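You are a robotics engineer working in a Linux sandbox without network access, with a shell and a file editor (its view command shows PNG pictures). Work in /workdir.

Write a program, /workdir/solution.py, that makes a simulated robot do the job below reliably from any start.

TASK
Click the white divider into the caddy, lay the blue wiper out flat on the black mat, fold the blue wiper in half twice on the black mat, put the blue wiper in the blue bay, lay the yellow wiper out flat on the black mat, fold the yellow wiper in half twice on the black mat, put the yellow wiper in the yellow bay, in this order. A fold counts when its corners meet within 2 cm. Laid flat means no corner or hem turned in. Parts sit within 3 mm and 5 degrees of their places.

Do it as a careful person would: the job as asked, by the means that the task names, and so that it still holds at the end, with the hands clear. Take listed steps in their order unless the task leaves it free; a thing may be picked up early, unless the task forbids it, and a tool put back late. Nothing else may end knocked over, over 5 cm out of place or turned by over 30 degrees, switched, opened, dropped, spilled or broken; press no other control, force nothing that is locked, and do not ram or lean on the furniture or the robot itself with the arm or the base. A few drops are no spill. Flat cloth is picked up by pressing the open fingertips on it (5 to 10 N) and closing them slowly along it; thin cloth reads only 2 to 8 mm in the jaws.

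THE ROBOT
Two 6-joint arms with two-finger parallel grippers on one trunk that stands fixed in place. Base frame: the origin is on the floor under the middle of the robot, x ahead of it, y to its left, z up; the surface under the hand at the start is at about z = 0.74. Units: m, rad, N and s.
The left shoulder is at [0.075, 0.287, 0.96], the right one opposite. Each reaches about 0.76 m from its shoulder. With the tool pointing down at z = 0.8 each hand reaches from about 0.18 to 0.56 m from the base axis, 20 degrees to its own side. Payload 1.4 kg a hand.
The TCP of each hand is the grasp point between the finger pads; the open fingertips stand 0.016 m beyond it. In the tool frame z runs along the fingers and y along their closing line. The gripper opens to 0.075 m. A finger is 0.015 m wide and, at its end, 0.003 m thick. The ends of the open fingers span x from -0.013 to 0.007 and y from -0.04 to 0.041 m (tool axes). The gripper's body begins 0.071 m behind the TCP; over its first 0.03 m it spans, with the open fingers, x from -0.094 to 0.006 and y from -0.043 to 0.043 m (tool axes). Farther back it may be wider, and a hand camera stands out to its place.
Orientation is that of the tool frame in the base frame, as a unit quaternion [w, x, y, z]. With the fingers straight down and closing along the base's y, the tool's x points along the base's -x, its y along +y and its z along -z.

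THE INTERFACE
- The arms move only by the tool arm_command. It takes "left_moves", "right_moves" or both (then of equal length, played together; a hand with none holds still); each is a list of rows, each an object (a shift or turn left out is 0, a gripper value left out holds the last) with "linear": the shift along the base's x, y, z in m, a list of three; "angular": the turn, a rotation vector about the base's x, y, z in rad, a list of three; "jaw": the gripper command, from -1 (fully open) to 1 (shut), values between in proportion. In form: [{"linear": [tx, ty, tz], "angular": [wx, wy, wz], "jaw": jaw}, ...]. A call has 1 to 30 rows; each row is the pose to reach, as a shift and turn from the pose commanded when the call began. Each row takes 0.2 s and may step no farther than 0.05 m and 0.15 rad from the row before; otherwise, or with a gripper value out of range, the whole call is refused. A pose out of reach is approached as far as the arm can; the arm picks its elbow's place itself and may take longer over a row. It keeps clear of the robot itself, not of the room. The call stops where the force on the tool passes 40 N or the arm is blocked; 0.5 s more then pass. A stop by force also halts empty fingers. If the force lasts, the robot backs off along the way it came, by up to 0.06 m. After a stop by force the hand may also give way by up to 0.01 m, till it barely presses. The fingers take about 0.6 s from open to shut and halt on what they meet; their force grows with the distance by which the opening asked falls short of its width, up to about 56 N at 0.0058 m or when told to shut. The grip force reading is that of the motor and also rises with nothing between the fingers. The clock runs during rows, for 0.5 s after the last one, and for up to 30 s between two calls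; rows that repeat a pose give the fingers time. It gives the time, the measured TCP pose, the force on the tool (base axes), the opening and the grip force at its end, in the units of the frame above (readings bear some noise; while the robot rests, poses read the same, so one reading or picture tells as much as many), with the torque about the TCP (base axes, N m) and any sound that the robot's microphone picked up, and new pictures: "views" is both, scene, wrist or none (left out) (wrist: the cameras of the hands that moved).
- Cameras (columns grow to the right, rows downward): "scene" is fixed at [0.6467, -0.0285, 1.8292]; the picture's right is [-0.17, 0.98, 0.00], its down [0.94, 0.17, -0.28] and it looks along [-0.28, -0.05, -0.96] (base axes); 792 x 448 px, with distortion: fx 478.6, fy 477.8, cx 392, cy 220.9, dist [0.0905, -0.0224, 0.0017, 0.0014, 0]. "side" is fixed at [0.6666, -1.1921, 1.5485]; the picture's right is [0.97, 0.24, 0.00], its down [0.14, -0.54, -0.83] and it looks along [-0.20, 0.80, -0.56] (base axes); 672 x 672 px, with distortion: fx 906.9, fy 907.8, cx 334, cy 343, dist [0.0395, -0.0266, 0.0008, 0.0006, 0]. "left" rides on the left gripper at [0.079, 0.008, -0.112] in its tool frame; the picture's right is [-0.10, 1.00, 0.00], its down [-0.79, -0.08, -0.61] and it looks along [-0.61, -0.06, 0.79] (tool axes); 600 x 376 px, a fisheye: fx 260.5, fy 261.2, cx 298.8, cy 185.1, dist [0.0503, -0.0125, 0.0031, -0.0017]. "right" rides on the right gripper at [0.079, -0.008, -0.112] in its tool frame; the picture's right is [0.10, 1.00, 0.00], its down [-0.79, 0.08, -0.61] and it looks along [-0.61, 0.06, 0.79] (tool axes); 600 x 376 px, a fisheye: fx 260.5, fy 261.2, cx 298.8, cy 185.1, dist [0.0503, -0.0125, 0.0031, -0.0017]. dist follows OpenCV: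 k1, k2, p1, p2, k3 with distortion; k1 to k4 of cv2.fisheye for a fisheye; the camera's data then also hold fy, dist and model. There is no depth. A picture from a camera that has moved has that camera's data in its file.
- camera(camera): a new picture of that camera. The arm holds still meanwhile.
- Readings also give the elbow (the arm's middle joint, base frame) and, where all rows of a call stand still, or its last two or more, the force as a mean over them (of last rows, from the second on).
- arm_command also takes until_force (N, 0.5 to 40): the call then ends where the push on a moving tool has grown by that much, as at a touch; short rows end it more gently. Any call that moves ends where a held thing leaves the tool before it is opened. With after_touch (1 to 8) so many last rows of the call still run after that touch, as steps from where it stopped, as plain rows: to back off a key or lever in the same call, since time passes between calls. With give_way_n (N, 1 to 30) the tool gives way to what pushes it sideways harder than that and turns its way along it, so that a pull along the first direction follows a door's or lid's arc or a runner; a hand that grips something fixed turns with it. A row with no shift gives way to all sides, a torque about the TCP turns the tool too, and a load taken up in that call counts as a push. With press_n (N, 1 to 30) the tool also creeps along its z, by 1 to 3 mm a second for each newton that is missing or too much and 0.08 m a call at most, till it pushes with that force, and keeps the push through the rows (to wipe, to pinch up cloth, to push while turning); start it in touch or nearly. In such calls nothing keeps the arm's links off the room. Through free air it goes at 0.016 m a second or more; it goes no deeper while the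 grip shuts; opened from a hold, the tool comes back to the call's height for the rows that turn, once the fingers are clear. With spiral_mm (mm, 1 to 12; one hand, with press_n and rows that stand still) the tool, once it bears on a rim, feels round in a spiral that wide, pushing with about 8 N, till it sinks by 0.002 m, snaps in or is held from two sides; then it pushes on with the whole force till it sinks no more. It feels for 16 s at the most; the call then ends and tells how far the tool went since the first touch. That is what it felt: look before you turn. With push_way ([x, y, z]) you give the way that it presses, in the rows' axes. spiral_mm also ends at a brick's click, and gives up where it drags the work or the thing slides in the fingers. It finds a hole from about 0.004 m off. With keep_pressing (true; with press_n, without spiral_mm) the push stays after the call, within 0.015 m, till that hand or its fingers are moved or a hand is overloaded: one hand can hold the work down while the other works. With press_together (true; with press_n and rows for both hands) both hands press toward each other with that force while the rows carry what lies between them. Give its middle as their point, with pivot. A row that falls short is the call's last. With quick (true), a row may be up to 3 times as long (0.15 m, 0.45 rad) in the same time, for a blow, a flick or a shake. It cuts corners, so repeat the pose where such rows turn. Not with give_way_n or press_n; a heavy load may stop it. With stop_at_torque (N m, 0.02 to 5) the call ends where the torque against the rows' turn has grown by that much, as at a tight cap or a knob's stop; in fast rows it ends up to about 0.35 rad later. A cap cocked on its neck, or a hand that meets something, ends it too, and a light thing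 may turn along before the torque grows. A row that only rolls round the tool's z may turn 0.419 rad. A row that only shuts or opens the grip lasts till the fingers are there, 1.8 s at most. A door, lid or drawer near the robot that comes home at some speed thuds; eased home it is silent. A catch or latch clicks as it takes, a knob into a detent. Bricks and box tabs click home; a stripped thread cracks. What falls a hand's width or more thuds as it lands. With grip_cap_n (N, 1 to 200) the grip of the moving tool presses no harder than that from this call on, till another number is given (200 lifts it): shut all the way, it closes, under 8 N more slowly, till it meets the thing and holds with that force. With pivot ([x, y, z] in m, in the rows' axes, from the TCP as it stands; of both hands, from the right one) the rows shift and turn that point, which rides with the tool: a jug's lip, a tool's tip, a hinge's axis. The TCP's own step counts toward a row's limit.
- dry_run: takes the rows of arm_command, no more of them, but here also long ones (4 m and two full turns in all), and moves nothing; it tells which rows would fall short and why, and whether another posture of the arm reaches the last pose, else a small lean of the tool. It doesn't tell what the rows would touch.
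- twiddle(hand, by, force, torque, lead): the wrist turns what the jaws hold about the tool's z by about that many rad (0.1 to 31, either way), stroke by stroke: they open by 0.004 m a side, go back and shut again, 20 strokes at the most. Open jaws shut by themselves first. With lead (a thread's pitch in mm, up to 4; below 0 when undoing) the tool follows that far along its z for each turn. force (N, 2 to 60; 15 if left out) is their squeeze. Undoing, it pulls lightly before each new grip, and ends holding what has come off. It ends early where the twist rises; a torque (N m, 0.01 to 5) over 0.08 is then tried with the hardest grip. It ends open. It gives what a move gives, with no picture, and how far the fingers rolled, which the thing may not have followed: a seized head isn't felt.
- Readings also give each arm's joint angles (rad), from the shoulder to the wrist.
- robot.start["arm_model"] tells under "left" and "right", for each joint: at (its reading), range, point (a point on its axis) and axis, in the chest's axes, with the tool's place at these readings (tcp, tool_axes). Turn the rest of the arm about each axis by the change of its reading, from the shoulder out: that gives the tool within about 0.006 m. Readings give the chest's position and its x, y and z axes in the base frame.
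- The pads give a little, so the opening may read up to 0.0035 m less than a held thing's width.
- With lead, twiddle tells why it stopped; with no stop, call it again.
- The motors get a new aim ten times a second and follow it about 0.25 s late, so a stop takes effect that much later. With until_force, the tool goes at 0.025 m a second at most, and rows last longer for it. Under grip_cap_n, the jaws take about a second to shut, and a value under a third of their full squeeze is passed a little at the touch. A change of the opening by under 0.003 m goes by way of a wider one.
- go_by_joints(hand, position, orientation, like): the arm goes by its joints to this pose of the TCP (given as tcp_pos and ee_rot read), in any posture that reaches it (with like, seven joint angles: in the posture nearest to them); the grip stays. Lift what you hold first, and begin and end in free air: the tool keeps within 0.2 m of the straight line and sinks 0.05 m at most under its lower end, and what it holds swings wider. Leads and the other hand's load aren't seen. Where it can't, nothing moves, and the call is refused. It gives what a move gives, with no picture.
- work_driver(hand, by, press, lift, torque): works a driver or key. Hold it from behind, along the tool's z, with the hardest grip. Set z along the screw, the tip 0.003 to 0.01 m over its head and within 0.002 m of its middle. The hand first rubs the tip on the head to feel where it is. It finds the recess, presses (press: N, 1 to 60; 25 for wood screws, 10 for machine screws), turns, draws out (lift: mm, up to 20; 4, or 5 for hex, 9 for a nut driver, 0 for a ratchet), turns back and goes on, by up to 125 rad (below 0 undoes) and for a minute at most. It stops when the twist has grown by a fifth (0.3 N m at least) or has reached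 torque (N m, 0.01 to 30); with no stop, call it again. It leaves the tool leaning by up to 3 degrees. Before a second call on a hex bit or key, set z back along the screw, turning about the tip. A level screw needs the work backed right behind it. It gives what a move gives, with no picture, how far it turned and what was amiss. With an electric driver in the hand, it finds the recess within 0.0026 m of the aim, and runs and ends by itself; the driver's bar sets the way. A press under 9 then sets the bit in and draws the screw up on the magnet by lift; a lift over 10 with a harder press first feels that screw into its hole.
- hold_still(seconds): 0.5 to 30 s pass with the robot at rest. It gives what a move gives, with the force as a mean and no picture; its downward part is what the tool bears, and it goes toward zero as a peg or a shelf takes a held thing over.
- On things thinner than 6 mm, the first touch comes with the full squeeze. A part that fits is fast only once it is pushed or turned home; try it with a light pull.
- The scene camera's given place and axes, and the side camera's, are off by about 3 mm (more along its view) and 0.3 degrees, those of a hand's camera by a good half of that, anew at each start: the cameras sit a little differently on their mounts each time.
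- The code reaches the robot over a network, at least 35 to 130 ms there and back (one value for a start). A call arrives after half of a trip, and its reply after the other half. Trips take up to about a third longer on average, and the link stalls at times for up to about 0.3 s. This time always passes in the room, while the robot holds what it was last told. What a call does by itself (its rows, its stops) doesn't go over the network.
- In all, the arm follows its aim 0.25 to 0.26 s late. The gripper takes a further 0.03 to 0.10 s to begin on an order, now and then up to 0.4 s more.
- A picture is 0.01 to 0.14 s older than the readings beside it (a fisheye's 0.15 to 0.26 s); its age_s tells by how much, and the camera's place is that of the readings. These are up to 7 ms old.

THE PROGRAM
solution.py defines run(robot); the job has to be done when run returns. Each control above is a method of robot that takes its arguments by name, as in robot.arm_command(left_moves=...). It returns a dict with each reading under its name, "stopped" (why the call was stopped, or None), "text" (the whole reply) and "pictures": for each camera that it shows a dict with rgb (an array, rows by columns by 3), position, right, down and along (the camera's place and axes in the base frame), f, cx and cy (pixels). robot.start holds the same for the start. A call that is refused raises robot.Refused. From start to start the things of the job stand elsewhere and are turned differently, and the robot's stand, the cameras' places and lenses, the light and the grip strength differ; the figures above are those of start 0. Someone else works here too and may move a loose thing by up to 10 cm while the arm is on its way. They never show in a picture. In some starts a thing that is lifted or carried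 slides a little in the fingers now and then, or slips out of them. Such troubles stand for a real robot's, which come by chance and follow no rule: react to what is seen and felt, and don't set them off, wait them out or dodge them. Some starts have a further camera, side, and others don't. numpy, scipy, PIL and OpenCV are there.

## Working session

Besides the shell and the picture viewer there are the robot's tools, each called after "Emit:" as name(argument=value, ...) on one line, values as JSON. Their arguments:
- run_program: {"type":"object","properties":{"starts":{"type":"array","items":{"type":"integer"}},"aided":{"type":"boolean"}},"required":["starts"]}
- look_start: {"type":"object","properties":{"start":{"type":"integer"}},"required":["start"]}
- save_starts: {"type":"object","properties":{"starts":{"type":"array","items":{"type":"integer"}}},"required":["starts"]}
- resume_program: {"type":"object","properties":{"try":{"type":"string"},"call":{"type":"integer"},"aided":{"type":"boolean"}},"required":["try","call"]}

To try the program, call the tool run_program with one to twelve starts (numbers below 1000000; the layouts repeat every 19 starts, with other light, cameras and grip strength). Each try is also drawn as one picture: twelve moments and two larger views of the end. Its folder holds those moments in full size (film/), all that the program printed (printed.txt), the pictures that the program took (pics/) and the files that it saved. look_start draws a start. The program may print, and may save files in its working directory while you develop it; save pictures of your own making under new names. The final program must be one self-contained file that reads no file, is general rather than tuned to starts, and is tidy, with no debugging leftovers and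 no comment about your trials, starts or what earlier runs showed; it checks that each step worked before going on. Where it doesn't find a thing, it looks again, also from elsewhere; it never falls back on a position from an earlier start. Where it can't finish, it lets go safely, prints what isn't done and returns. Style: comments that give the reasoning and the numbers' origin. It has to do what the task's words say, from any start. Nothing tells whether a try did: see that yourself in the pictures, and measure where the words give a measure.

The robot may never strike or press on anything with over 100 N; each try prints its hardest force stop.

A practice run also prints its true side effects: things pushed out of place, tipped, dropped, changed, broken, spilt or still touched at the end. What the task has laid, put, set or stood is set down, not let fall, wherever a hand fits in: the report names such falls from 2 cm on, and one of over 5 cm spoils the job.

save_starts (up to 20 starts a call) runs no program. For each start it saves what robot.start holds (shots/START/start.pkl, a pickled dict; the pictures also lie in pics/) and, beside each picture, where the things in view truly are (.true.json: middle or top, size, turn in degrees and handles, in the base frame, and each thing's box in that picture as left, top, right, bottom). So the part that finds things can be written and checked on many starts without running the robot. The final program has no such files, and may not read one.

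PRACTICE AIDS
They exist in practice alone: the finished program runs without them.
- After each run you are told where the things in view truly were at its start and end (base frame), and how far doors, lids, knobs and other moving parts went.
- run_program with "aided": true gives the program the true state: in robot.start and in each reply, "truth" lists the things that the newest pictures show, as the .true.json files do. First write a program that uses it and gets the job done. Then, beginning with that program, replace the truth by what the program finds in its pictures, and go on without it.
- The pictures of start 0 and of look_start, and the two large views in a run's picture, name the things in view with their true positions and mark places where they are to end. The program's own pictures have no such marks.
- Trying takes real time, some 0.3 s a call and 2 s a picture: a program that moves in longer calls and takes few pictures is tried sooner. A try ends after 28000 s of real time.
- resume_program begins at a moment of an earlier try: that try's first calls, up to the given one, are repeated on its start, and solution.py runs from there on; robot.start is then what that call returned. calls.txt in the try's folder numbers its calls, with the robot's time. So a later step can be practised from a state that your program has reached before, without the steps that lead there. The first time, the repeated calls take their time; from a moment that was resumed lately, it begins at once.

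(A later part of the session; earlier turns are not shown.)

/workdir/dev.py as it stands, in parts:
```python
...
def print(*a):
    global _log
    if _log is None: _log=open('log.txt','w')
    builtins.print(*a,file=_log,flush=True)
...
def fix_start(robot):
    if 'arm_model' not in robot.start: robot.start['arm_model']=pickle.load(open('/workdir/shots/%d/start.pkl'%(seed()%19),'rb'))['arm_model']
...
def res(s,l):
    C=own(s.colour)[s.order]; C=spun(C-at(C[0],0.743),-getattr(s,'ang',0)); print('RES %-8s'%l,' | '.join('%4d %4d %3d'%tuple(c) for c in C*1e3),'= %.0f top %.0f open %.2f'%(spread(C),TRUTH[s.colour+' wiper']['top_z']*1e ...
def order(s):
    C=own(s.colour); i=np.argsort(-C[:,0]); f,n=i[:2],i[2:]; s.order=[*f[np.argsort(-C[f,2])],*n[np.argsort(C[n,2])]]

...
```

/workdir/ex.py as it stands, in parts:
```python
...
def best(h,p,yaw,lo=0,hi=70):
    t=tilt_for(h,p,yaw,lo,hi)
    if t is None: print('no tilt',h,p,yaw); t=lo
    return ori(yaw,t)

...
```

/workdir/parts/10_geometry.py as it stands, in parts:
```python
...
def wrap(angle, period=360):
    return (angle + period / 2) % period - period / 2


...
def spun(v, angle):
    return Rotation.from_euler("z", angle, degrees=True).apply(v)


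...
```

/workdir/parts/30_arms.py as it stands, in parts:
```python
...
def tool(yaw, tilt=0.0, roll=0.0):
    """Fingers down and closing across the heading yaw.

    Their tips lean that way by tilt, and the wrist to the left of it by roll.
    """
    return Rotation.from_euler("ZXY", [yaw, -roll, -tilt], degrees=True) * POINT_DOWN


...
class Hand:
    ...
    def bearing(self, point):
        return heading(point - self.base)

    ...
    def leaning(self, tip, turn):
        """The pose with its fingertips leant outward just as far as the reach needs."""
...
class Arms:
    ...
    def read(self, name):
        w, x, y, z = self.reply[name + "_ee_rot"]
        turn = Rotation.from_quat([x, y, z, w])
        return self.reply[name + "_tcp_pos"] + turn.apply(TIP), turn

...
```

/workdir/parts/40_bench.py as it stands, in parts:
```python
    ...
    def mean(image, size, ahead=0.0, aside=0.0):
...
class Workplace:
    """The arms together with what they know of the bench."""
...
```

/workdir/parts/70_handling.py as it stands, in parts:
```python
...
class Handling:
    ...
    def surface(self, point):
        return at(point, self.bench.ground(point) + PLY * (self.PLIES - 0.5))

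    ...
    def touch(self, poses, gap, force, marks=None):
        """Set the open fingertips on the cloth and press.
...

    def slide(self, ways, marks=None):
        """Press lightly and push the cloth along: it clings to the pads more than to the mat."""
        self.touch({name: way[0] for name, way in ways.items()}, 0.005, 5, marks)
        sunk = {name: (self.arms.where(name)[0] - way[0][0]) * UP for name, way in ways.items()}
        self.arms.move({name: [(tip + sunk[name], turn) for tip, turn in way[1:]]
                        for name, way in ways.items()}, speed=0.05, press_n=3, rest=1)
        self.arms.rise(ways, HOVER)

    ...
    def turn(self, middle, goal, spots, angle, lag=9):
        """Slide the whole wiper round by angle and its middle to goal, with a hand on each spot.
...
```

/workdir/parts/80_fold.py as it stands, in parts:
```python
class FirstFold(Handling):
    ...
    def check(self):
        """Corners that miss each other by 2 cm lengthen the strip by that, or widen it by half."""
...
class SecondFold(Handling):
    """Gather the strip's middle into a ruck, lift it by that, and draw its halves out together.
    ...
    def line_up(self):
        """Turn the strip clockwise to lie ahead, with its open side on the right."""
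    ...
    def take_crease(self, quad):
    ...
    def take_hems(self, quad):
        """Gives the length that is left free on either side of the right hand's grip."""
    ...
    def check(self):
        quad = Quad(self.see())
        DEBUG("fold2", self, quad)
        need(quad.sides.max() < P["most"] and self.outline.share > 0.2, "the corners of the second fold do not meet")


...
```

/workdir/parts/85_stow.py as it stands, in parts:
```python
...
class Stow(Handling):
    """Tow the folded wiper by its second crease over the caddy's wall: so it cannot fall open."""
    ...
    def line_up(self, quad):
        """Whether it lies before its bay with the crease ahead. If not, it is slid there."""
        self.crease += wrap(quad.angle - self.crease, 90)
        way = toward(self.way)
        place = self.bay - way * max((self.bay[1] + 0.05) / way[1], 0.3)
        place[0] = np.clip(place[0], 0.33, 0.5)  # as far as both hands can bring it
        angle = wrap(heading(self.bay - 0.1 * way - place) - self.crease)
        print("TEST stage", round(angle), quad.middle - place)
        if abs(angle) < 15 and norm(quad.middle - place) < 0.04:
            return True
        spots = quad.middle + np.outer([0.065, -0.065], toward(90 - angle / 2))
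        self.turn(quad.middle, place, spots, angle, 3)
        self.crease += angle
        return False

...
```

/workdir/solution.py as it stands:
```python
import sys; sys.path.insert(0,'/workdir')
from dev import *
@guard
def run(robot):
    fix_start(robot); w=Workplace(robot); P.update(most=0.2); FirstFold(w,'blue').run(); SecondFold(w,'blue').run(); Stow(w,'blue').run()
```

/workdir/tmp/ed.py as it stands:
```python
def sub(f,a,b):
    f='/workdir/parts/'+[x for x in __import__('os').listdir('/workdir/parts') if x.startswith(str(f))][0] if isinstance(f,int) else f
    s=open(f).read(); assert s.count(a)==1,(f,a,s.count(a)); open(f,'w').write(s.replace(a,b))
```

```bash
cd /workdir; cat parts/60* parts/75*; cat dev.py; cat build.py
```

```text
# ----------------------------------------------------------------------------------------------
# Seeing a wiper: a square of stiffish cloth, known by its colour and read by its outline.
# ----------------------------------------------------------------------------------------------

WIPER_SIDE, PLY = 0.285, 0.0025


def hue(view, colour):
    """How much of the colour each point has: in grey levels, and as 1 for cloth, 0 for the mat."""
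    red, _, blue = np.moveaxis(cv2.GaussianBlur(view.rgb, (0, 0), 1), -1, 0)
    tint, usual = (blue - red, 0.44) if colour == "blue" else (red - blue, 0.66)
    return tint, tint / (blue + red + 20) / usual


def cloth_mask(view, colour):
    """Where a top view shows the colour, with the border halfway through the lens's blur."""
    tint, share = hue(view, colour)
    rough, blur = share > 0.57, round(0.003 / view.pitch)
    border = morph(rough, cv2.MORPH_GRADIENT, blur)
    full = cv2.dilate(tint, np.ones((2 * blur + 5,) * 2))
    return np.where(border, tint > 0.45 * full, rough) & view.seen


class Corner:
    """A corner of an outline, with the directions in which its two edges leave it."""

    def __init__(self, points, index):
        # The edges are read from 6 to 24 mm off the corner, where the lens has not rounded them.
        edges = [points[(index + s * np.arange(3, 13)) % len(points)] for s in (1, -1)]
        self.ahead, self.back = (unit(np.polyfit(np.arange(10), e, 1)[0]) for e in edges)
        self.index, self.tip = index, points[index]
        self.angle = (heading(self.back) - heading(self.ahead)) % 360
        self.inward = heading(self.ahead) + self.angle / 2
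        normals = np.cross(UP, [self.ahead, self.back])
        offsets = [(e - self.tip) @ n for e, n in zip(edges, normals)]
        beyond = np.linalg.lstsq(normals, np.mean(offsets, 1), rcond=0.2)[0]
        self.tip = self.tip + beyond
        # A corner of the cloth itself is square and pointed; the end of a pleat is round.
        self.doubt = (((self.angle - 90) / 22) ** 2 + (max(norm(beyond) - 0.002, 0) / 0.003) ** 2
                      + (np.std(offsets, 1).max() / 0.0008) ** 2)


class Outline:
    """What shows of a wiper from above."""

    STEP = 0.002

    def __init__(self, view, mask):
        self.view, self.mask = view, mask
        self.share = mask.sum() * (view.pitch / WIPER_SIDE) ** 2  # 1 when it lies flat
        self.middle = view.points[mask].mean(0)
        self.depth = cv2.distanceTransform(mask.astype(np.uint8), cv2.DIST_L2, 5) * view.pitch
        contours, _ = cv2.findContours(mask.astype(np.uint8), cv2.RETR_EXTERNAL,
                                       cv2.CHAIN_APPROX_NONE)
        ring = gaussian_filter1d(view.place(max(contours, key=len)), 1.5, axis=0, mode="wrap")
        way = np.cumsum(norm(ring - np.roll(ring, 1, axis=0), axis=1))
        self.points = np.column_stack([np.interp(np.arange(0, way[-1], self.STEP), way, axis,
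                                                 period=way[-1]) for axis in ring.T])
        ahead, back = (np.roll(self.points, s, axis=0) - self.points for s in (-8, 8))
        self.bend = wrap(heading(ahead.T) - heading(-back.T))  # anticlockwise: above 0 if convex
        peaks = (self.bend == maximum_filter1d(self.bend, 15, mode="wrap")) & (self.bend > 35)
        self.corners = [Corner(self.points, index) for index in np.flatnonzero(peaks)]

    @classmethod
    def find(cls, cam, bench, colour):
        """The wiper-sized patch of the colour nearest to the mat, outside the caddy, or None."""
        low, high = BENCH_LOW, BENCH_HIGH
        for pitch in (0.003, 0.001):
            view = TopView(cam, low, high, MAT_Z + PLY, pitch)
            mask = cloth_mask(view, colour) & (depth_inside(bench.caddy_outline(), view.points) < 0)
            _, labels = cv2.connectedComponents(morph(mask, cv2.MORPH_OPEN, 2).astype(np.uint8))
            shares = np.bincount(labels.ravel())[1:] * (pitch / WIPER_SIDE) ** 2
            sized = 1 + np.flatnonzero((shares > 0.08) & (shares < 1.2))
            distances = [norm(view.points[labels == label].mean(0) - bench.mat) for label in sized]
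            if min(distances, default=1) > 0.6:  # beyond that, it is somebody else's cloth
                return None
            patch = labels == sized[np.argmin(distances)]
            low, high = view.points[patch].min(0) - 0.06, view.points[patch].max(0) + 0.06
        return cls(view, binary_fill_holes(patch))

    def hems(self):
        """(doubt, corner, next corner) for stretches that may be a whole hem, likeliest first."""
        found = []
        for first, second in itertools.permutations(self.corners, 2):
            steps = (second.index - first.index) % len(self.points)
            short = WIPER_SIDE - steps * self.STEP  # waves take up some of its length
            if -0.03 < short < 0.15:
                bend = np.roll(self.bend, -first.index)[10:steps - 9]
                kinks = (min(bend.min(), 0) / 30) ** 2 + (max(bend.max(), 0) / 60) ** 2
                found.append((first.doubt + second.doubt + kinks + (short / 0.06) ** 2,
                              first, second))
        return sorted(found, key=lambda hem: hem[0])


class Quad:
    """The four-cornered figure that a spread or folded wiper's outline makes.

    Its corners run anticlockwise: near right, far right, far left, near left.
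    """

    def __init__(self, outline):
        points = outline.points
        middle, size, angle = cv2.minAreaRect(points[:, :2].astype(np.float32))
        corners = np.roll(rectangle(at(middle, points[0, 2]), *size, angle),
                          round(angle / 90), axis=0)
        for _ in range(2):
            corners = np.array([meeting(points, corner, corners[[i - 1, i - 3]] - corner,
                                        (0.022, 0.07))  # far enough off to skip a turned-in tip
                                for i, corner in enumerate(corners)])
        self.corners, self.middle = corners, corners.mean(0)
        edges = np.roll(corners, -1, axis=0) - corners
        self.sides = norm(edges, axis=1)
        self.shear = (norm(corners[2] - corners[0]) - norm(corners[3] - corners[1])) / 2 ** 0.5
        self.angle = np.average(wrap(heading(edges.T) - [0, 90, 180, 270]), weights=self.sides)
        apart = norm(points[:, None] - corners, axis=-1)
        self.outs = self.angle + np.array([-135, -45, 45, 135])
        outs = np.array([toward(out) for out in self.outs])
        reach, aside = points @ outs.T, points @ np.cross(UP, outs).T
        # The outline's width 5 mm short of each tip: 15 mm with blur, twice that if turned in.
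        self.bluntness = np.ma.array(aside, mask=reach < reach.max(0) - 0.005).ptp(0).filled()
        self.waviness = np.abs(depth_inside(corners, points[apart.min(1) > 0.025])).max(initial=0)


def meeting(points, corner, ways, span):
    """Where two edges meet that leave about corner in these directions, read over span from it."""
    normals, offsets = [], []
    for along in map(unit, ways):
        across = np.cross(UP, along)
        s, t = (points - corner) @ along, (points - corner) @ across
        near = (s > span[0]) & (s < span[1]) & (np.abs(t) < 0.8 * s)
        slope, offset = np.polyfit(s[near], t[near], 1) if near.sum() > 9 else (0, 0)
        normals.append(across - np.clip(slope, -0.5, 0.5) * along)
        offsets.append(offset)
    return corner + np.linalg.lstsq(normals, offsets, rcond=None)[0]


def corner_in(cam, colour, guess, out):
    """The tip of the cloth's corner that points in the heading out, within 6 cm of guess."""
    view = TopView(cam, guess - 0.06, guess + 0.06, MAT_Z + PLY, 0.001)
    _, share = hue(view, colour)  # in a hand's shadow it falls to a third
    points = view.points[morph((share > 0.33) & view.seen, cv2.MORPH_OPEN, 1)]
    need(len(points) > 100, "it has been moved")
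    return points[np.argsort(points @ toward(out))[-3:]].mean(0)


class LayFlat(Handling):
    """Hang the wiper from the two ends of a hem, draw it out over the mat, and smooth it."""

    HEMS = ([2, 1], [3, 0])  # the far and the near one, by the left and right hand's corners
    PAIRS = (*HEMS, [2, 0], [3, 1])

    def __init__(self, work, colour):
        super().__init__(work, colour)
        self.place = None
        self.best_share = 0
        self.tried = []  # outward headings of the hems that have been hung to no avail
        self.curled, self.unrolled = None, False  # the corners that are to be ironed next
        self.passes = self.squarings = 0

    def run(self):
        for _ in range(P["rounds"]):
            quad = Quad(self.see())
            self.place = self.on_mat(BETWEEN_HANDS, WIPER_SIDE + 0.03, WIPER_SIDE + 0.01)
            print("TEST quad", round(self.outline.share, 3), (quad.sides * 1e3).round(), (quad.bluntness * 1e3).round(), round(quad.waviness * 1e3), round(quad.angle), round(quad.shear * 1e3))
            try:
                if self.outline.share < 0.85 or quad.waviness > 0.025:
                    self.spread()
                elif self.smooth(quad):
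                    return
            except Trouble as trouble:
                print(f"Laying the {self.colour} wiper flat: {trouble}; trying again.")
                self.put_down()
        raise Trouble("it does not lie flat")

    def spread(self):
        """Hang it from the likeliest hem, or first tow that hem to where both hands reach it."""
        self.curled, self.unrolled, self.squarings = None, False, 0
        if self.outline.share > self.best_share + 0.08:
            self.best_share, self.tried = self.outline.share, []
        options = []
        for doubt, first, second in self.outline.hems()[:6]:
            held, out = self.hem_grips(first, second), heading(second.tip - first.tip) - 90
            effort = 6 if not held else sum(grip.tilt + 80 - abs(yaw)
                                            for grip, yaw, _ in held.values()) / 70
            repeats = sum(abs(wrap(out - before)) < 45 for before in self.tried)
            options.append((doubt + effort + 7 * repeats, first, second, held, out))
        for _, first, second, held, out in sorted(options, key=lambda option: option[0]):
            if held:
                turned = self.hang(held) - out
            elif norm(self.outline.middle - self.place) < 0.1 and abs(wrap(out, 180)) > 30:
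                turned = self.swivel(-wrap(out, 180))
            else:
                turned = self.tow(first, second)
            if turned is not None:
                self.tried = [before + turned for before in self.tried + [out] * bool(held)]
                break
        else:
            self.fetch()
        self.missed.clear()

    def fetch(self):
        """With no corner to be had, lift it by any fold and trail it across the mat."""
        outline = self.outline
        name = min(HANDS, key=lambda name: norm(self.hand[name].base - outline.middle))
        hand, inner = self.hand[name], outline.view.points[outline.depth > 0.5 * min(outline.depth.max(), 0.05)]
        spot = self.surface(inner[norm(inner - mix(self.place, hand.base, 0.3), axis=1).argmin()])
        print("TEST fetch", name, spot)
        self.pinch({name: hand.pose(spot, hand.bearing(spot), 10)})
        self.trail(name, 0.3)

    def smooth(self, quad):
        """Whether the opened wiper lies flat and square. If not, it gets the stroke it needs.

        A corner that has been gripped tends to roll under. Stroked outward it would roll on, so
        the cloth is first drawn away from it, which unrolls it, and only then is it pressed flat.
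        """
        blunt = quad.bluntness.max() > min(quad.bluntness.min() + 0.012, 0.025)
        slack = WIPER_SIDE - quad.sides.min() > 0.009 or quad.waviness > 0.012
        if not self.curled and (blunt or slack or not self.lies_on_mat(quad)):
            self.passes += 1
            worst = np.argmax(quad.bluntness - (quad.sides + np.roll(quad.sides, 1)) / 2)
            farthest = norm(quad.corners - self.place, axis=1).argmax()
            self.curled = [worst] if blunt and self.passes % 2 else self.HEMS[farthest in (0, 3)]
        if self.passes > 3:
            self.spread()
        elif self.curled:
            drawn = next(pair for pair in self.PAIRS if all(
                i not in self.curled and {(i + 1) % 4, (i - 1) % 4} & {*self.curled} for i in pair))
            away = unit(quad.middle - quad.corners[self.curled].mean(0))
            if self.unrolled:
                pair = next(pair for pair in self.PAIRS if not {*pair} & {*drawn})
                square = rectangle(quad.middle, WIPER_SIDE, WIPER_SIDE, quad.angle)
                shift = (quad.corners - square)[drawn].mean(0) - 0.006 * away
                self.stroke(quad, pair, square + shift)
                self.curled = None
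            else:
                short = 0.035 - (self.place - quad.middle) @ away
                self.stroke(quad, drawn, rectangle(self.place + max(short, 0.01) * away,
                                                   WIPER_SIDE + 0.005, WIPER_SIDE + 0.005, 0))
            self.unrolled = not self.unrolled
        elif abs(quad.shear - P["shear"]) > 0.007 and self.squarings < 3:
            # The weave shears easily and stays so: stretch the shorter diagonal.
            self.squarings += 1
            stretch = 1 + abs(quad.shear - P["shear"]) / 2 / WIPER_SIDE
            self.stroke(quad, self.PAIRS[2 + int(quad.shear > P["shear"])], mix(quad.middle, quad.corners, stretch))
        else:
            return True
        return False

    def stroke(self, quad, pair, goals):
        """Slide two corners to their goals, pressing so near the tips that these are ironed."""
        paths, marks = {}, {}
        for name, i in zip(HANDS, pair):
            spot, shift = quad.corners[i] - 0.024 * toward(quad.outs[i]), at(goals[i] - quad.corners[i], 0)
            # Rubbing on the mat, the soft arm stays behind by up to a centimetre.
            paths[name] = self.along(name, [spot, spot + shift + unit(shift) * min(0.003 + norm(shift), 0.01)])
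            marks[name] = quad.corners[i], quad.outs[i]
        print("TEST smooth", pair, ((goals - quad.corners)[pair, :2] * 1e3).round().tolist())
        self.slide(paths, marks=marks)

    def corner_grips(self, name, corner, tilts=(10, 20, 30)):
        """The scoops with which a hand can take a corner: over either edge, or over its tip."""
        if sum(norm(pin - corner.tip) < 0.055 for pin in self.missed) >= 3:
            return
        for skew, bite, aside in ((-45, BITE, -0.016), (0, 0.036, 0), (45, BITE, 0.016)):
            out = corner.inward + 180 + skew
            pin = self.surface(corner.tip - toward(out) * bite + toward(out + 90) * aside)
            if self.bench.ground(pin + toward(out) * (bite + 0.02)) < self.bench.ground(pin):
                continue  # the sweeping finger would catch on the mat's edge
            for yaw, least in itertools.product((wrap(out + 90), wrap(out - 90)), tilts):
< truncated lines 271-287 >
...if hands_apart(grip.shut for grip, _, _ in pair)]
        # Hands that face each other hold the cloth in its own plane, so it hangs without pleats.
        best = min(pairs, key=lambda pair: sum(grip.tilt - abs(yaw) for grip, yaw, _ in pair),
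                   default=None)
        return best and dict(zip(HANDS, best))

    def hang(self, held):
        grips = {name: grip for name, (grip, _, _) in held.items()}
        left, right = (grips[name].pin for name in HANDS)
        way = toward(0 if np.cross(left - right, self.outline.middle - right)[2] > 0 else 180)
        drop = WIPER_SIDE - 0.02  # what hangs below the fingertips
        end = self.place + way * (drop - WIPER_SIDE / 2 + 0.015)

        def path(*stations):
            return {name: [self.hand[name].leaning(
                end + toward(90 * SIDE[name]) * (WIPER_SIDE / 2 - used) - way * back + UP * height,
                tool(yaw, 10)) for back, height in stations] for name, (_, yaw, used) in held.items()}

        print("TEST hang", [(round(yaw), round(grip.tilt)) for grip, yaw, _ in held.values()])
        self.scoop(grips)
        self.carry({name: self.hand[name].leaning(grip.pin + 0.05 * UP, grip.shut[1])
                    for name, grip in grips.items()}, speed=0.1)
        above = (end - self.outline.middle) @ way
        self.carry(path((above, 0.15), (above, drop + 0.03), (drop + 0.04, drop + 0.012)), speed=0.1,
                   rest=4)
        DEBUG("hung", self)
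        self.carry(path((drop - 0.02, drop - 0.016), (0.03, 0.04), (0, RELEASE)), speed=0.08)
        self.let_go(HANDS)
        self.curled, self.passes = self.HEMS[int(way[0] < 0)], 0
        return heading(way)

    def swivel(self, angle):
        """Turn it where it lies, pressing at the two ends of a line through its middle."""
        outline = self.outline
        inner = outline.view.points[outline.depth > 0.6 * min(outline.depth.max(), 0.04)]
        spots = [inner[norm(inner - outline.middle - side * 0.1 * toward(90 - angle / 2),
                            axis=1).argmin()] for side in (1, -1)]
        print("TEST swivel", round(angle))
        self.turn(outline.middle, self.place, spots, angle)
        return angle

    def tow(self, first, second):
        """Tow it by one corner, so that the hem trails across the mat between the hands.

        Gives the angle by which that has turned it, or None if neither corner is within reach.
        """
        options, middle = [], self.outline.middle
        goals = TopView.grid(self.place - 0.15, self.place + 0.151, MAT_Z, 0.03).reshape(-1, 3)
        for (corner, other), name in itertools.product(((first, second), (second, first)), HANDS):
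            # The middle follows like a trailer, whose angle to the course dies away on a tractrix.
            pull, length = heading(corner.tip - middle), norm(corner.tip - middle) + 0.03
            askew = wrap(heading((goals - corner.tip).T) - pull)
            turns = askew - 2 * np.degrees(np.arctan(np.tan(np.radians(askew / 2)) * np.exp(
                -norm(goals - corner.tip, axis=1) / length)))
            ends = goals - [length * toward(pull + turn) for turn in turns]
            costs = (np.abs(wrap(heading(corner.tip - other.tip) + turns - 90, 180))
                     + 500 * norm(ends - self.place, axis=1) + 2 * np.maximum(np.abs(askew) - 60, 0))
            for grip in self.corner_grips(name, corner, (10,)):
                for i in np.argsort(costs)[:25]:
                    tilt = self.hand[name].least_tilt(goals[i], grip.yaw + turns[i])
                    if tilt is not None:
                        skew = abs(wrap(grip.out - corner.inward - 180))
                        options.append((costs[i] + grip.tilt + (tilt + skew) / 2, name, grip,
                                        goals[i], turns[i]))
                        break
        if not options:
            return None
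        _, name, grip, goal, turn = min(options, key=lambda option: option[0])
        print("TEST tow", name, round(grip.yaw), round(grip.tilt), goal[:2], round(turn))
        self.scoop({name: grip})
        self.carry({name: [self.hand[name].pose(mix(grip.pin, goal, share ** 2) + 0.02 * UP,
                                                grip.yaw + share * turn)
                           for share in np.linspace(0, 1, 4)]}, speed=0.1)
        self.let_go([name])
        return turn


"""Development layer: loads the parts, logs to log.txt, keeps the truth."""
import glob, time, os, re, builtins, pickle, traceback
for _f in sorted(glob.glob('/workdir/parts/*.py')): exec(compile(open(_f).read(),_f,'exec'))
A=np.array
np.set_printoptions(suppress=True,linewidth=200,precision=4)
_log=None
def print(*a):
    global _log
    if _log is None: _log=open('log.txt','w')
    builtins.print(*a,file=_log,flush=True)
TRUTH={}
class Spy:
    def __init__(s,robot): s.r=robot; s.start=robot.start; s.Refused=robot.Refused; s.n=0; s.t=robot.start.get('t',0); s.keep(robot.start)
    def keep(s,r):
        for x in r.get('truth',[]): TRUTH[x['name']]=x
    def __getattr__(s,name):
        def f(**kw):
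            t0=time.time(); r=getattr(s.r,name)(**kw); s.n+=1; s.keep(r)
            if name=='arm_command':
                who='/'.join(x.name for x in traceback.extract_stack()[:-1] if x.name not in('play','g','<module>','_run_code','_run_module_as_main','run','move'))[-26:]
                o=''
                for h in HANDS:
                    if h+'_moves' in kw: o+=' | %s %s F%s gap %.1f g%.0f'%(h[0],r[h+'_tcp_pos'],r.get(h+'_mean force',r[h+'_force']),r[h+'_finger_gap']*1e3,r[h+'_grasp_force'])
                print('#%d %s t%.0f(+%.1f)'%(s.n,who,r['t'],r['t']-s.t)+o); s.t=r['t']
                for l in r['text'].split('\n'):
                    if not l.startswith(('t:','left_','right_','chest','left joints','right joints','stops so far')): print('      >>',l[:170])
            return r
        return f
_learn=Hand.learn
def learn(s,tip,turn,e,sp):
    g=s.error(tip,turn); _learn(s,tip,turn,e,sp); n=s.error(tip,turn)
    print('   look',s.name[0],np.degrees(n[:3]).round(1),(n[3:]*1e3).round(1),'change',np.degrees(n[:3]-g[:3]).round(1),((n-g)[3:]*1e3).round(1),'sd %.1f'%(np.sqrt(np.diag(sp)[3:].max())*1e3))
Hand.learn=learn
def guard(f):
    def g(robot):
        try: f(Spy(robot))
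        except Exception: print(traceback.format_exc()); builtins.print('EXC')
    return g
def seed(): return int(re.search(r'start(\d+)',os.getcwd()).group(1))
def own(name): return A(TRUTH[name+' wiper']['own_corners'])
def show(n):
    t=TRUTH.get(n+' wiper')
    if t: print('   TRUTH',n,t['own_corners'],t['lies_open'],t['top_z'])
_n=[0]
def save(im,label=''):
    im=np.ascontiguousarray(np.clip(im,0,255).astype(np.uint8)); cv2.putText(im,label,(4,im.shape[0]-6),0,0.45,(255,255,255),1)
    _n[0]+=1; cv2.imwrite('s%03d.png'%_n[0],im[:,:,::-1]); print('SNAP',_n[0],label)
import json
def d_mask(f,name):
    v=(f[...,2]-f[...,0])/(f[...,2]+f[...,0]+20); return v>0.25 if name=='blue' else v<-0.38
def runno(): return int(re.search(r'(\d+)_start',os.getcwd()).group(1))
def must(ok):
    if not ok: raise Trouble('short')
def fix_start(robot):
    if 'arm_model' not in robot.start: robot.start['arm_model']=pickle.load(open('/workdir/shots/%d/start.pkl'%(seed()%19),'rb'))['arm_model']
def spread(C): return max(norm(A(p)-q) for p in C for q in C)*1e3
HOOK={}
def DEBUG(what,s,*a):
    if what in HOOK: HOOK[what](s,*a)
LAST=[None]; _ov=Workplace.overview
def ov(s): LAST[0]=_ov(s); return LAST[0]
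Workplace.overview=ov
def rec(s,label,im=None,**kw):
    t=TRUTH.get('%s wiper'%s.colour); _n[0]+=1; d=dict(i=_n[0],l=label,col=s.colour,call=s.arms.robot.n,t=s.arms.reply['t'],gap=[s.arms.gap(h) for h in HANDS],sq=[s.arms.squeeze(h) for h in HANDS],**kw)
    if t: d.update(C=A(t['own_corners'])+s.bench.mat-TRUTH['black mat']['top'],open=t['lies_open'],top=t['top_z'])
    if im is not None: d['im']='p%03d.jpg'%_n[0]; cv2.imwrite(d['im'],np.clip(im,0,255).astype(np.uint8)[...,::-1],[1,92])
    with open('rec.jsonl','a') as f: f.write(json.dumps(d,default=lambda x:np.round(x,4).tolist())+'\n')
    print('REC',_n[0],label)
def keep(s,c,label):
    pickle.dump((dict(c,rgb=np.clip(c['rgb'],0,255).astype(np.uint8)),dict(TRUTH),s.bench.__dict__),open('k%03d_%s_%s.pkl'%(_n[0],s.colour,label),'wb'))
def top(s,m=None,r=0.25,px=300):
    m=s.bench.mat+[0,0.03+0.15*(s.outline is not None and s.outline.middle[1]>s.bench.mat[1]+0.2),0] if m is None else m
    v=TopView(LAST[0],m-r,m+r,0.746,2*r/px); im=np.clip(v.rgb,0,255).astype(np.uint8)
    if s.colour+' wiper' in TRUTH:
        for p in own(s.colour)+s.bench.mat-TRUTH['black mat']['top']: cv2.circle(im,tuple(np.round(v.cell(p)).astype(int)),1,(255,0,0),-1)
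    return im
_see=Handling.see
def see(s):
    o=_see(s)
    if isinstance(s,(LayFlat,ShakeOut)): q=Quad(o); rec(s,'see',top(s),share=o.share,sides=q.sides,blunt=q.bluntness,wav=q.waviness,Q=q.corners); keep(s,LAST[0],'see')
    return o
Handling.see=see
def quadrec(l,r): return lambda s,q:(rec(s,l,top(s,q.middle,r),share=s.outline.share,sides=q.sides,blunt=q.bluntness,wav=q.waviness,Q=q.corners,angle=q.angle),keep(s,LAST[0],l))
def wrist(l,h='right',crop=np.s_[20:320,130:470]): return lambda s,*a:rec(s,l,s.arms.picture(h)['rgb'][crop]*1.3,tip=s.arms.where(h)[0])
def closeup(s,q):
    quadrec('fold2',0.12)(s,q); a=s.arms; k=q.corners[0]; yaw=q.angle+45
    a.travel({'right':s.hand['right'].pose(at(k+toward(yaw)*0.06,MAT_Z+0.035),yaw,30)},gap=OPEN,views='wrist'); c=a.look('right'); x,y=np.clip(project(c,k),70,[530,300]).astype(int)
    rec(s,'close',cv2.resize(c['rgb'][y-70:y+70,x-70:x+70]*1.3,None,fx=2,fy=2),Q=q.corners); keep(s,c,'close')
def tips(s,c,h): rec(s,'tips_'+h[0],c['rgb'][40:300,120:480]*1.3,tip=c['hand'][0]); h=='right' and keep(s,c,'tips')
_pp={}
def _scooped(s,G):
    for h in G:
        if s.arms.gap(h)<0.0008 or isinstance(s,Stow): rec(s,'scoop_'+h[0],s.arms.picture(h)['rgb'][40:260,190:410]*1.3)
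HOOK.update(flat=quadrec('flat',0.19),fold1=quadrec('fold1',0.17),strip=quadrec('strip',0.17),fold2=closeup,tips=tips,ruck=wrist('ruck'),held=lambda s,q:rec(s,'held'),hung2=wrist('hung2'),scooped=_scooped,
    wall=wrist('wall'),stow=lambda s,c,oh:rec(s,'stow',top(s,s.bay+[0,0.15,0],0.28),oh=oh,bay=s.bay))
HOOK['in']=wrist('in')
whole=run
def watch(s,l,target=None):
    """picture from the right hand (and truth)"""
    c=s.arms.picture('right'); im=c['rgb']
    if target is not None:
        x,y=np.clip(project(c,target),110,[490,266]).astype(int); im=im[y-110:y+110,x-110:x+110]
    rec(s,l,im); res(s,l)
def res(s,l):
    C=own(s.colour)[s.order]; C=spun(C-at(C[0],0.743),-getattr(s,'ang',0)); print('RES %-8s'%l,' | '.join('%4d %4d %3d'%tuple(c) for c in C*1e3),'= %.0f top %.0f open %.2f'%(spread(C),TRUTH[s.colour+' wiper']['top_z']*1e3-743,TRUTH[s.colour+' wiper']['lies_open']))
def order(s):
    C=own(s.colour); i=np.argsort(-C[:,0]); f,n=i[:2],i[2:]; s.order=[*f[np.argsort(-C[f,2])],*n[np.argsort(C[n,2])]]

def stage(l,h='right'): return lambda s,*a:(rec(s,l,s.arms.picture(h)['rgb'][0:300,130:470]),hasattr(s,'order') and res(s,l))
def free(s,cam,h,c):
    x,y=np.clip(project(cam,c),80,[520,296]).astype(int); im=cam['rgb'].copy(); cv2.circle(im,tuple(project(cam,c).round().astype(int)),1,(255,0,0),-1); rec(s,'free_'+h[0],im[y-80:y+80,x-80:x+80],corner=c); keep(s,cam,'free_'+h[0])
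    if h=='right' and hasattr(s,'order'): res(s,'free'); print('RES   seen',((c-own(s.colour)[s.order[0]]-s.bench.mat+TRUTH['black mat']['top'])*1e3).round())
def fold2_bed(robot,**kw):
    fix_start(robot); s=SecondFold(Workplace(robot),kw.pop('col','yellow' if seed()==63 else 'blue')); P.update(kw)
    q=Quad(_see(s)); order(s); res(s,'strip')
    HOOK.update({l:stage(l) for l in('pressed','held','hung','down','open')},free=free)
    s.take(q); s.lay(q); _see(s); rec(s,'end',top(s,s.outline.middle,0.12)); res(s,'end'); return s
dev_see=_see
def nearest(s,c):
    C=own(s.colour)+s.bench.mat-TRUTH['black mat']['top']; return C[norm(C-c,axis=1).argmin()]
def mark(s,cam,h,M,offs):
  for (c,_),off in zip(M,offs):
    if s.colour+' wiper' in TRUTH: t=nearest(s,c+off); print('MARK',h[0],type(s).__name__,((c-t)[:2]*1e3).round(),((c+off-t)[:2]*1e3).round())
    if not isinstance(s,LayFlat): free(s,cam,h,c+off,'mark_')
def free(s,cam,h,c,l='free_'):
    x,y=np.clip(project(cam,c),60,[540,316]).astype(int); im=cam['rgb']*1.3; cv2.circle(im,tuple(project(cam,c).round().astype(int)),1,(255,0,0),-1); rec(s,l+h[0]+str(s.PLIES),im[y-60:y+60,x-60:x+60],corner=c); keep(s,cam,l+h[0]+str(s.PLIES))
def both(l):
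    def f(s,*a):
        if isinstance(s,Fold):
            for h in HANDS[s.PLIES-1:]: rec(s,l+'_'+h[0]+str(s.PLIES),s.arms.picture(h)['rgb'][30:270,180:420]*1.3,tip=s.arms.where(h)[0])
    return f
HOOK.update(mark=mark,free=free,held=both('held'),down=both('down'),open=both('open'))
def stow_bed(robot,col='blue',**kw):
    fix_start(robot); P.update(kw); s=Stow(Workplace(robot),col)
    if col=='yellow': s.bench.empty_bays.remove('blue')
    s.run()
    for r in map(json.loads,open('rec.jsonl')):
        C=A(r['C']); C=spun(C-at(C[0],0.743),0 if r['l'].startswith('scoop') or r['i']==1 else 90); print('RES %-8s'%r['l'],' | '.join('%4d %4d %3d'%tuple(c) for c in C*1e3),'= %.0f top %.0f'%(spread(C),r['top']*1e3-743))
def closeup(s,q):
    quadrec('fold2',0.12)(s,q); a=s.arms; k=q.corners[1]
    a.travel({'right':s.hand['right'].pose(at(k+spun([-0.03,0.05,0],q.angle),MAT_Z+0.04),q.angle+100,25)},gap=OPEN,views='wrist'); c=a.look('right'); x,y=np.clip(project(c,k),70,[530,300]).astype(int)
    rec(s,'close',cv2.resize(c['rgb'][y-70:y+70,x-70:x+70]*1.3,None,fx=2,fy=2),Q=q.corners); keep(s,c,'close')
def _down(s):
    c=s.arms.look('right'); rec(s,'down',c['rgb'][20:320,100:500]*1.3,tip=c['hand'][0],ltip=s.arms.where('left')[0]); keep(s,c,'down')
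HOOK.update(fold2=closeup,held=lambda s,q:rec(s,'held',ltip=s.arms.where('left')[0]),ruck=lambda s,q:rec(s,'ruck'),down=_down,crease=lambda s,q:s.around_tips('left',q))
def lab(robot,variants,**kw):
    """both wipers, no divider; the variant goes by start and colour"""
    P.update(most=0.2,tries=1,rounds=12,stows=4); P.update(kw); base=dict(P); w=Workplace(robot)
    for k,col in enumerate(BAYS):
        i=(seed()+k*(1+seed()//len(variants)%max(len(variants)-1,1)))%len(variants); P.update(base); P.update(variants[i]); print('VARIANT',col,i)
        try: fold_neatly(w,col); Stow(w,col).run(); print('Done:',col)
        except Trouble as t: print('Giving up:',t); return
"""Concatenate the parts into a self-contained solution.py."""
import glob,re,sys
s=''.join(open(f).read() for f in sorted(glob.glob('/workdir/parts/*.py')))
s=''.join(l for l in s.splitlines(True) if not re.match(r'\s*(print\("TEST|DEBUG\()',l))
s=re.sub(r'\n{4,}','\n\n\n',s).rstrip()+'\n'
open('/workdir/solution.py','w').write(s); compile(s,'s','exec'); print(len(s.splitlines()),'lines; long:',sum(len(l)>100 for l in s.splitlines()))
```

```bash
cd /workdir; grep -n "def slide" -A32 tmp/parts_0040/70*; grep -n "def line_up" -A22 tmp/80_fold_leftfirst.py; cat an.py; cat tmp/ed.py; cat solution.py; cat res
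```

```text
155:    def slide(self, paths, twists=0.0, gap=0.01):
156-        """Press lightly and push the cloth along: it clings to the pads more than to the mat."""
157-        ways = {}
158-        for name, path in paths.items():
159-            yaws = self.hand[name].bearing(np.mean(path, 0)) + twists * np.ones(len(path))
160-            ways[name] = [self.hand[name].pose(self.surface(place), yaw, 10)
161-                          for place, yaw in zip(path, yaws)]
162-        self.touch({name: way[0] for name, way in ways.items()}, gap, 3)
163-        sunk = {name: (self.arms.where(name)[0] - way[0][0]) * UP for name, way in ways.items()}
164-        self.arms.move({name: [(tip + sunk[name], turn) for tip, turn in way[1:]]
165-                        for name, way in ways.items()}, speed=0.05, press_n=3, rest=1)
166-        self.arms.rise(paths, HOVER)
167-
168-    def turn(self, middle, goal, spots, angle):
169-        """Slide the whole wiper round by angle and its middle to goal, with a hand on each spot."""
170-        self.slide({name: [mix(middle, goal, share) + spun(spot - middle, share * angle)
171-                           for share in np.linspace(0, 1, 7)] for name, spot in zip(HANDS, spots)},
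172-                   np.linspace(-angle, angle, 7) / 2, gap=0.03)
173-
174-
54:    def line_up(self):
55-        """Turn the strip clockwise to lie ahead, with its open side on the right."""
56-        wish = np.maximum(self.PLACE, self.bench.mat - [1, 0.04, 1])  # room beside the caddy
57-        place = self.on_mat(wish, WIPER_SIDE, WIPER_SIDE / 2)
58-        for _ in range(4):
59-            quad = Quad(self.see())
60-            angle = quad.angle + 90 * (quad.sides[1] > quad.sides[0])
61-            DEBUG("strip", self, quad)
62-            if abs(angle - self.ANGLE) < 7 and np.all(abs(quad.middle - place) < (0.015, 0.02, 1)):
63-                return quad
64-            spots = quad.middle + spun([[0.07, 0.04, 0], [-0.09, -0.04, 0]], angle)
65-            self.turn(quad.middle, place, spots, self.ANGLE - angle)
66-        raise Trouble("the strip cannot be turned")
67-
68-    def around_tips(self, name, quad):
69-        """The fingertips' place, and the cloth that the hand sees from there in the strip's axes."""
70-        cam = self.arms.look(name)
71-        tip = cam["hand"][0]
72-        view = TopView(cam, tip - (0.2, 0.11, 0), tip + (0.2, 0.11, 0), MAT_Z + 2 * PLY, 0.0007)
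73-        points = view.points[morph(cloth_mask(view, self.colour), cv2.MORPH_OPEN, 2)]
74-        need(len(points) > 1000, "the strip is not in view")
75-        DEBUG("tips", self, cam, name)
76-        return tip, spun(points - tip, -quad.angle)
import json,glob,sys,numpy as np,re,cv2,os
from numpy.linalg import norm
A=np.array
def dirs(*runs): return [d for n in runs for d in sorted(glob.glob('/workdir/runs/%03d_*'%int(n)),key=lambda d:int(d.split('start')[-1]))]
def recs(d): return [json.loads(l) for l in open(d+'/rec.jsonl')] if os.path.exists(d+'/rec.jsonl') else []
def spread(C): return max(norm(A(p)-q) for p in C for q in C)*1e3
def frame(a): a=np.radians(a); return A([[np.cos(a),-np.sin(a),0],[np.sin(a),np.cos(a),0],[0,0,1]])*1e3
def I(x): return ' '.join('%3d'%v for v in np.round(np.ravel(x)))
def attempts(d):
    """one dict per fold attempt; corner order LF, UF, UN, LN"""
    out=[]
    for r in recs(d):
        if r['l']=='flat':
            C=A(r['C']); c=C-C.mean(0); nr,fr,fl,nl=np.argsort(np.arctan2(c[:,1],c[:,0])); out.append(dict(O=[nr,fr,fl,nl],o=[nr,fr,fl,nl],col=r['col'],s=d.split('start')[-1],d=d,all=[])); out[-1]['O']=[nl,fl,fr,nr]
        if out and out[-1]['col']==r['col']: out[-1][r['l']]=r; out[-1]['all'].append(r)
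    return out
def sheet(items,h=200,W=1950):
    rows=[[]]; w=0
    for it in items:
        if it is None:
            if rows[-1]: rows.append([]); w=0
            continue
        f,l=it; im=cv2.imread(f) if isinstance(f,str) else f; im=cv2.resize(im,(im.shape[1]*h//im.shape[0],h),interpolation=cv2.INTER_AREA); cv2.putText(im,l,(2,12),0,0.42,(0,0,0),3); cv2.putText(im,l,(2,12),0,0.42,(255,255,255),1)
        if w+im.shape[1]>W: rows.append([]); w=0
        rows[-1].append(im); w+=im.shape[1]
    rows=[np.hstack(r) for r in rows if r]; W=max(r.shape[1] for r in rows); cv2.imwrite('/workdir/tmp/a.png',np.vstack([np.pad(r,((0,0),(0,W-r.shape[1]),(0,0))) for r in rows]))
def table(*runs):
    rows=[]
    print('start  shear | d far,near e far,near | G ruck,held | end UF UN LN (lat) spread top | sides | stowed')
    for d in dirs(*runs):
        for a in attempts(d):
            C=A(a['flat']['C'])[a['o']]; v=C[2]+C[3]-C[0]-C[1]; v/=norm(v); V=re.search('VARIANT '+a['col']+' (.)',open(d+'/log.txt').read()); o='%s%4s%s@%-3d'%(V[1] if V else '',a['s'],a['col'][0],a.get('strip',a['flat'])['call'])+I(A([C[2]-C[3]+C[1]-C[0]])@v*500)
            s=a.get('strip') or a.get('fold1')
            if s:
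                B=frame(s['angle']+90*(s['sides'][1]>s['sides'][0])); g=lambda l:A(a[l]['C'])[a['O']]@B; S=A(s['C'])[a['O']]@B; o+=' |'+I(A([S[1]-S[0],S[2]-S[3]]).T[:2])
                G=lambda S:(S[0]-S[1]+S[2]-S[3])[0]
                if 'held' in a: o+=' |'+I([G(A(r['C'])[a['O']]@B) for r in ([r for r in a['all'] if r['l']=='tips_r'][0],a['all'][a['all'].index(a['ruck'])+1],a['held'])])+' x%d e%s g%.1f'%(sum(r['l']=='held' for r in a['all']),I([norm((g('held')-A(a['tips_r']['tip'])@B)[:,:2],axis=1)@[-.5,-.5,.5,.5]]),a['held']['gap'][1]*1e3)
                if 'fold2' in a: S=g('fold2'); S=S-S[0]; o+=' |'+I(S[1:,0])+' ('+I(S[1:,1])+') =%3.0f %2.0f |'%(spread(S/1e3),a['fold2']['top']*1e3-743)+I(A(a['fold2']['sides'])*1e3)
                if 'stow' in a: o+=' |'+I([spread(r['C']) for r in a['all'] if r['l']=='stow'][1:])
            rows.append(o)
    print('\n'.join(sorted(rows)))
def notes(*runs):
    for d in dirs(*runs):
        t=open(d+'/log.txt').read() if os.path.exists(d+'/log.txt') else open(d+'/printed.txt').read(); R=recs(d)
        ev=[re.sub(r' the |; (trying again|starting over)\.| wiper( flat| away)?|Not done.*',' ',l).strip() for l in t.split('\n') if re.match(r'(Laying|Folding|Unfolding|Putting|Divider|Giving|\w*Error)',l)]
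        print(d.split('start')[-1],'done',t.count('Done:'),'sees',[sum(r['l']=='see' and r['col']==c for r in R) for c in('blue','yellow')],re.sub(' +',' ','; '.join('%s%s'%(e,' x%d'%ev.count(e) if ev.count(e)>1 else '') for e in dict.fromkeys(ev)))[:260])
def show(run,start,pat='.',h=160,col=''):
    it=[]
    for s in str(start).split(','):
        for d in [d for d in dirs(run) if s=='all' or d.endswith('start'+s.rstrip('by'))]:
            it+=[(d+'/'+r['im'],'%s %s#%d'%(d.split('start')[-1],r['l'],r['call'])) for r in recs(d) if 'im' in r and re.match(pat,r['l']) and (s[-1] not in 'by' or r['col'][0]==s[-1])]+[None]*(s!='all')
    sheet(it,int(h))
def runs(rs,pat='.',h=200):
    it=[]
    for d in dirs(*rs.split(',')): it+=[(d+'/'+r['im'],'%s %s#%d'%(d.split('/')[-1].replace('start',''),r['l'],r['call'])) for r in recs(d) if 'im' in r and re.match(pat,r['l'])]+[None]
    sheet(it,int(h))
def folds(*runs):
    print('start flat sides shear | fold1 U-L far(al,lat) near | free Ufar-Lfar z | end rel Lfar: Ufar; Lnear; Unear = spread top | sides | stowed')
    for d in dirs(*runs):
        for a in attempts(d):
            C=A(a['flat']['C'])[a['o']]; o='%4s%s@%-3d'%(a['s'],a['col'][0],a['flat']['call'])+I(norm(np.roll(C,-1,0)-C,axis=1)*1e3-285)+' s'+I((norm(C[0]-C[2])-norm(C[1]-C[3]))*707)
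            nr,fr,fl,nl=a['o']; z='held_r1' in a; O=[fr,nr,fl,nl] if z else [nl,fl,nr,fr]; o+=' Z' if z else ' M'
            s=a.get('strip') or a.get('fold1')
            if s:
                B=frame(s['angle']+(-90 if z else 90)*(s['sides'][1]>s['sides'][0])); S=A(s['C'])[O]@B; o+='|'+I((S[1]-S[0])[:2])+','+I((S[3]-S[2])[:2])
                g=lambda l:A(a[l]['C'])[O]*1e3
                if 'free_r2' in a: S=g('free_r2'); o+=' |'+I(S[1]-S[0])
                if 'fold2' in a: S=g('fold2'); S=S-[*S[0,:2],743]; o+=' |'+';'.join(I(x) for x in S[1:])+' =%3.0f %2.0f |'%(spread(S/1e3),a['fold2']['top']*1e3-743)+I(A(a['fold2']['sides'])*1e3-140)
                if 'stow' in a: o+=' |'+I([spread(r['C']) for r in a['all'] if r['l']=='stow'][1:])
            print(o)
def flats(*runs):
    for d in dirs(*runs):
        o=d.split('start')[-1]+': '
        for l in open(d+'/log.txt'):
            if l.startswith('TEST quad'):
                v=[float(x) for x in re.findall(r'-?[\d.]+',l)]; o+='(%d)'%(v[0]*100) if v[0]<0.85 else '(k%d b%d w%d s%d)'%(285-min(v[1:5]),max(v[5:9]),v[9],v[11])
            elif l.startswith('TEST smooth'): o+=''.join(re.findall(r'\d',l.split(']')[0]))
            elif l.startswith(('TEST hang','TEST tow l','TEST tow r','TEST swivel','TEST fetch')): o+=l[5].upper()
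            elif l.startswith('Laying'): o+='!'
            elif re.match(r'REC \d+ flat',l): o+=' // '
        print(o)
def tips(run,n=24):
    """the worst corners of the accepted flat states"""
    it=[]
    for d in dirs(run):
        for a in attempts(d):
            r=a['flat']; Q=A(r['Q']); C=A(r['C']); im=cv2.imread(d+'/'+r['im']); m=Q.mean(0)
            for i,q in enumerate(Q):
                c=C[norm(C-q,axis=1).argmin()]; off=(C-C.mean(0))[norm(C-q,axis=1).argmin()]; inn=(norm((q-m)[:2])-norm(off[:2]))*1e3; y,x=((q+(m-q)*0.06-m)[:2]/0.38*300+150)
                it.append((inn+c[2]*1e3-744,cv2.resize(cv2.getRectSubPix(im,(44,44),(x,y)),(160,160),interpolation=cv2.INTER_CUBIC),'%s%s.%d in%d z%d b%d'%(a['s'],a['col'][0],i,inn,c[2]*1e3-743,r['blunt'][i]*1e3)))
    it.sort(key=lambda x:-x[0]); sheet([x[1:] for x in it[:int(n)]],160)
def stages(run,start,pat='.'):
    for d in dirs(run):
        for a in attempts(d):
            if a['s']+a['col'][0] in start.split(',') or start=='all':
                for r in a['all']:
                    if re.match(pat,r['l']): print('%s %-9s'%(a['s']+a['col'][0],r['l']),' |'.join(I(c) for c in A(r['C'])[a['o']]*1e3-[0,0,743]),' '.join(k+' '+I(A(r[k])*1e3-[0,0,743]) for k in('corner','tip') if k in r))
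if __name__=='__main__':
    os.system('date +%T'); [globals()[f](*sys.argv[2:]) for f in sys.argv[1].split('+')]
def sub(f,a,b):
    f='/workdir/parts/'+[x for x in __import__('os').listdir('/workdir/parts') if x.startswith(str(f))][0] if isinstance(f,int) else f
    s=open(f).read(); assert s.count(a)==1,(f,a,s.count(a)); open(f,'w').write(s.replace(a,b))
import sys; sys.path.insert(0,'/workdir')
from dev import *
@guard
def run(robot):
    fix_start(robot); w=Workplace(robot); P.update(most=0.2); FirstFold(w,'blue').run(); SecondFold(w,'blue').run(); Stow(w,'blue').run()
#!/bin/bash
for n in "$@"; do for d in /workdir/runs/$(printf %03d $n)_*; do echo $(basename $d); grep -A3 'Traceback' $d/log.txt | tail -1;  grep '^RES\|^   tip\|Trouble\|Error' $d/log.txt; done; done; date +%T
```

```bash
cd /workdir/tmp; cat > e1.py <<'E'
from ed import sub
sub(70,'''    def slide(self, ways, marks=None):''','''    def slide(self, ways, gap=0.005, marks=None):''')
sub(70,'''ways.items()}, 0.005, 5, marks)''','''ways.items()}, gap, 5 if marks else 3, marks)''')
s=open('/workdir/parts/70_handling.py').read()
i=s.index('    def turn(')
s=s[:i]+'''    def turn(self, middle, goal, spots, angle):
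        """Slide the whole wiper round by angle and its middle to goal, with a hand on each spot.

        Spread fingers pass the turn on best. But side by side the wrists need 15 cm, so on
        spots closer than that they lean apart, and then only shut fingers both touch.
        """
        angle, ways = angle + np.clip(angle, -3, 3), {}  # the cloth stays 3 degrees behind
        close = norm(spots[0] - spots[1]) < 0.15
        for name, spot in zip(HANDS, spots):
            hand, shares = self.hand[name], np.linspace(0, 1, 7)
            path = [self.surface(mix(middle, goal, share) + spun(spot - middle, share * angle))
                    for share in shares]
            yaw, roll = (0, 12 * SIDE[name]) if close else (hand.bearing(np.mean(path, 0)), 0)
            ways[name] = [hand.leaning(place, tool(yaw + (share - 0.5) * angle, 10, roll))
                          for place, share in zip(path, shares)]
        self.slide(ways, 0.005 if close else 0.03)


'''
open('/workdir/parts/70_handling.py','w').write(s)
sub(85,'''        self.crease += wrap(quad.angle - self.crease, 90)
''','''        self.crease += wrap(quad.angle - self.crease, 90)
        self.crease = self.way + wrap(self.crease - self.way)
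''')
E
python3 e1.py; cd ..; cat > solution.py <<'E'
import sys; sys.path.insert(0,'/workdir')
from dev import *
@guard
def run(robot):
    fix_start(robot); w=Workplace(robot); P.update(most=0.2); s=SecondFold(w,'blue'); q=s.line_up(); order(s); s.ang=q.angle; res(s,'strip'); print('RES call',robot.n)
    s.take_crease(q); res(s,'crease'); print('RES call',robot.n)
    d=s.take_hems(q); res(s,'held'); s.lay(q,d); s.check(); res(s,'end'); Stow(w,'blue').run(); res(s,'stowed')
E
```

```text
(no output)
```

Emit:
resume_program(try="218_start104", call=66, aided=true)

```text
start 104: the program ran to its end; ended at 327 s after 42 calls; force stops 0; side effects: none; picture: runs/219_start104/film.png
truly, at the start (base frame, m): white divider middle [0.377, -0.279, 0.771], turned -4.0 degrees; blue wiper middle [0.295, 0.271, 0.76], its own corners [[0.241, 0.359, 0.741], [0.261, 0.258, 0.741], [0.294, 0.175, 0.741], [0.361, 0.342, 0.743]], 31% lying open; black mat top [0.42, -0.04, 0.743], turned -90.0 degrees; blue bay top [0.306, -0.41, 0.744], turned -90.0 degrees; yellow wiper middle [0.573, 0.25, 0.757], its own corners [[0.564, 0.323, 0.741], [0.629, 0.239, 0.741], [0.614, 0.137, 0.744], [0.459, 0.299, 0.741]], 35% lying open; yellow bay top [0.494, -0.41, 0.744], turned -90.0 degrees; wiper caddy middle [0.4, -0.41, 0.758], turned -90.0 degrees
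truly, at the end (base frame, m): white divider middle [0.4, -0.41, 0.775], turned -90.0 degrees; blue wiper middle [0.42, -0.033, 0.75], its own corners [[0.517, -0.062, 0.745], [0.509, -0.051, 0.745], [0.498, -0.078, 0.747], [0.501, -0.071, 0.746]], 27% lying open; black mat top [0.42, -0.04, 0.743], turned -90.0 degrees; blue bay top [0.306, -0.41, 0.744], turned -90.0 degrees; yellow wiper middle [0.573, 0.25, 0.757], its own corners [[0.564, 0.323, 0.741], [0.629, 0.239, 0.741], [0.614, 0.137, 0.744], [0.459, 0.299, 0.741]], 35% lying open; yellow bay top [0.494, -0.41, 0.744], turned -90.0 degrees; wiper caddy middle [0.4, -0.41, 0.758], turned -90.0 degrees; folded blue t-shirt middle [0.402, 0.851, 0.769], turned -89.0 degrees; folded blue t-shirt middle [0.41, 0.842, 0.749], turned -91.0 degrees
EXC
```

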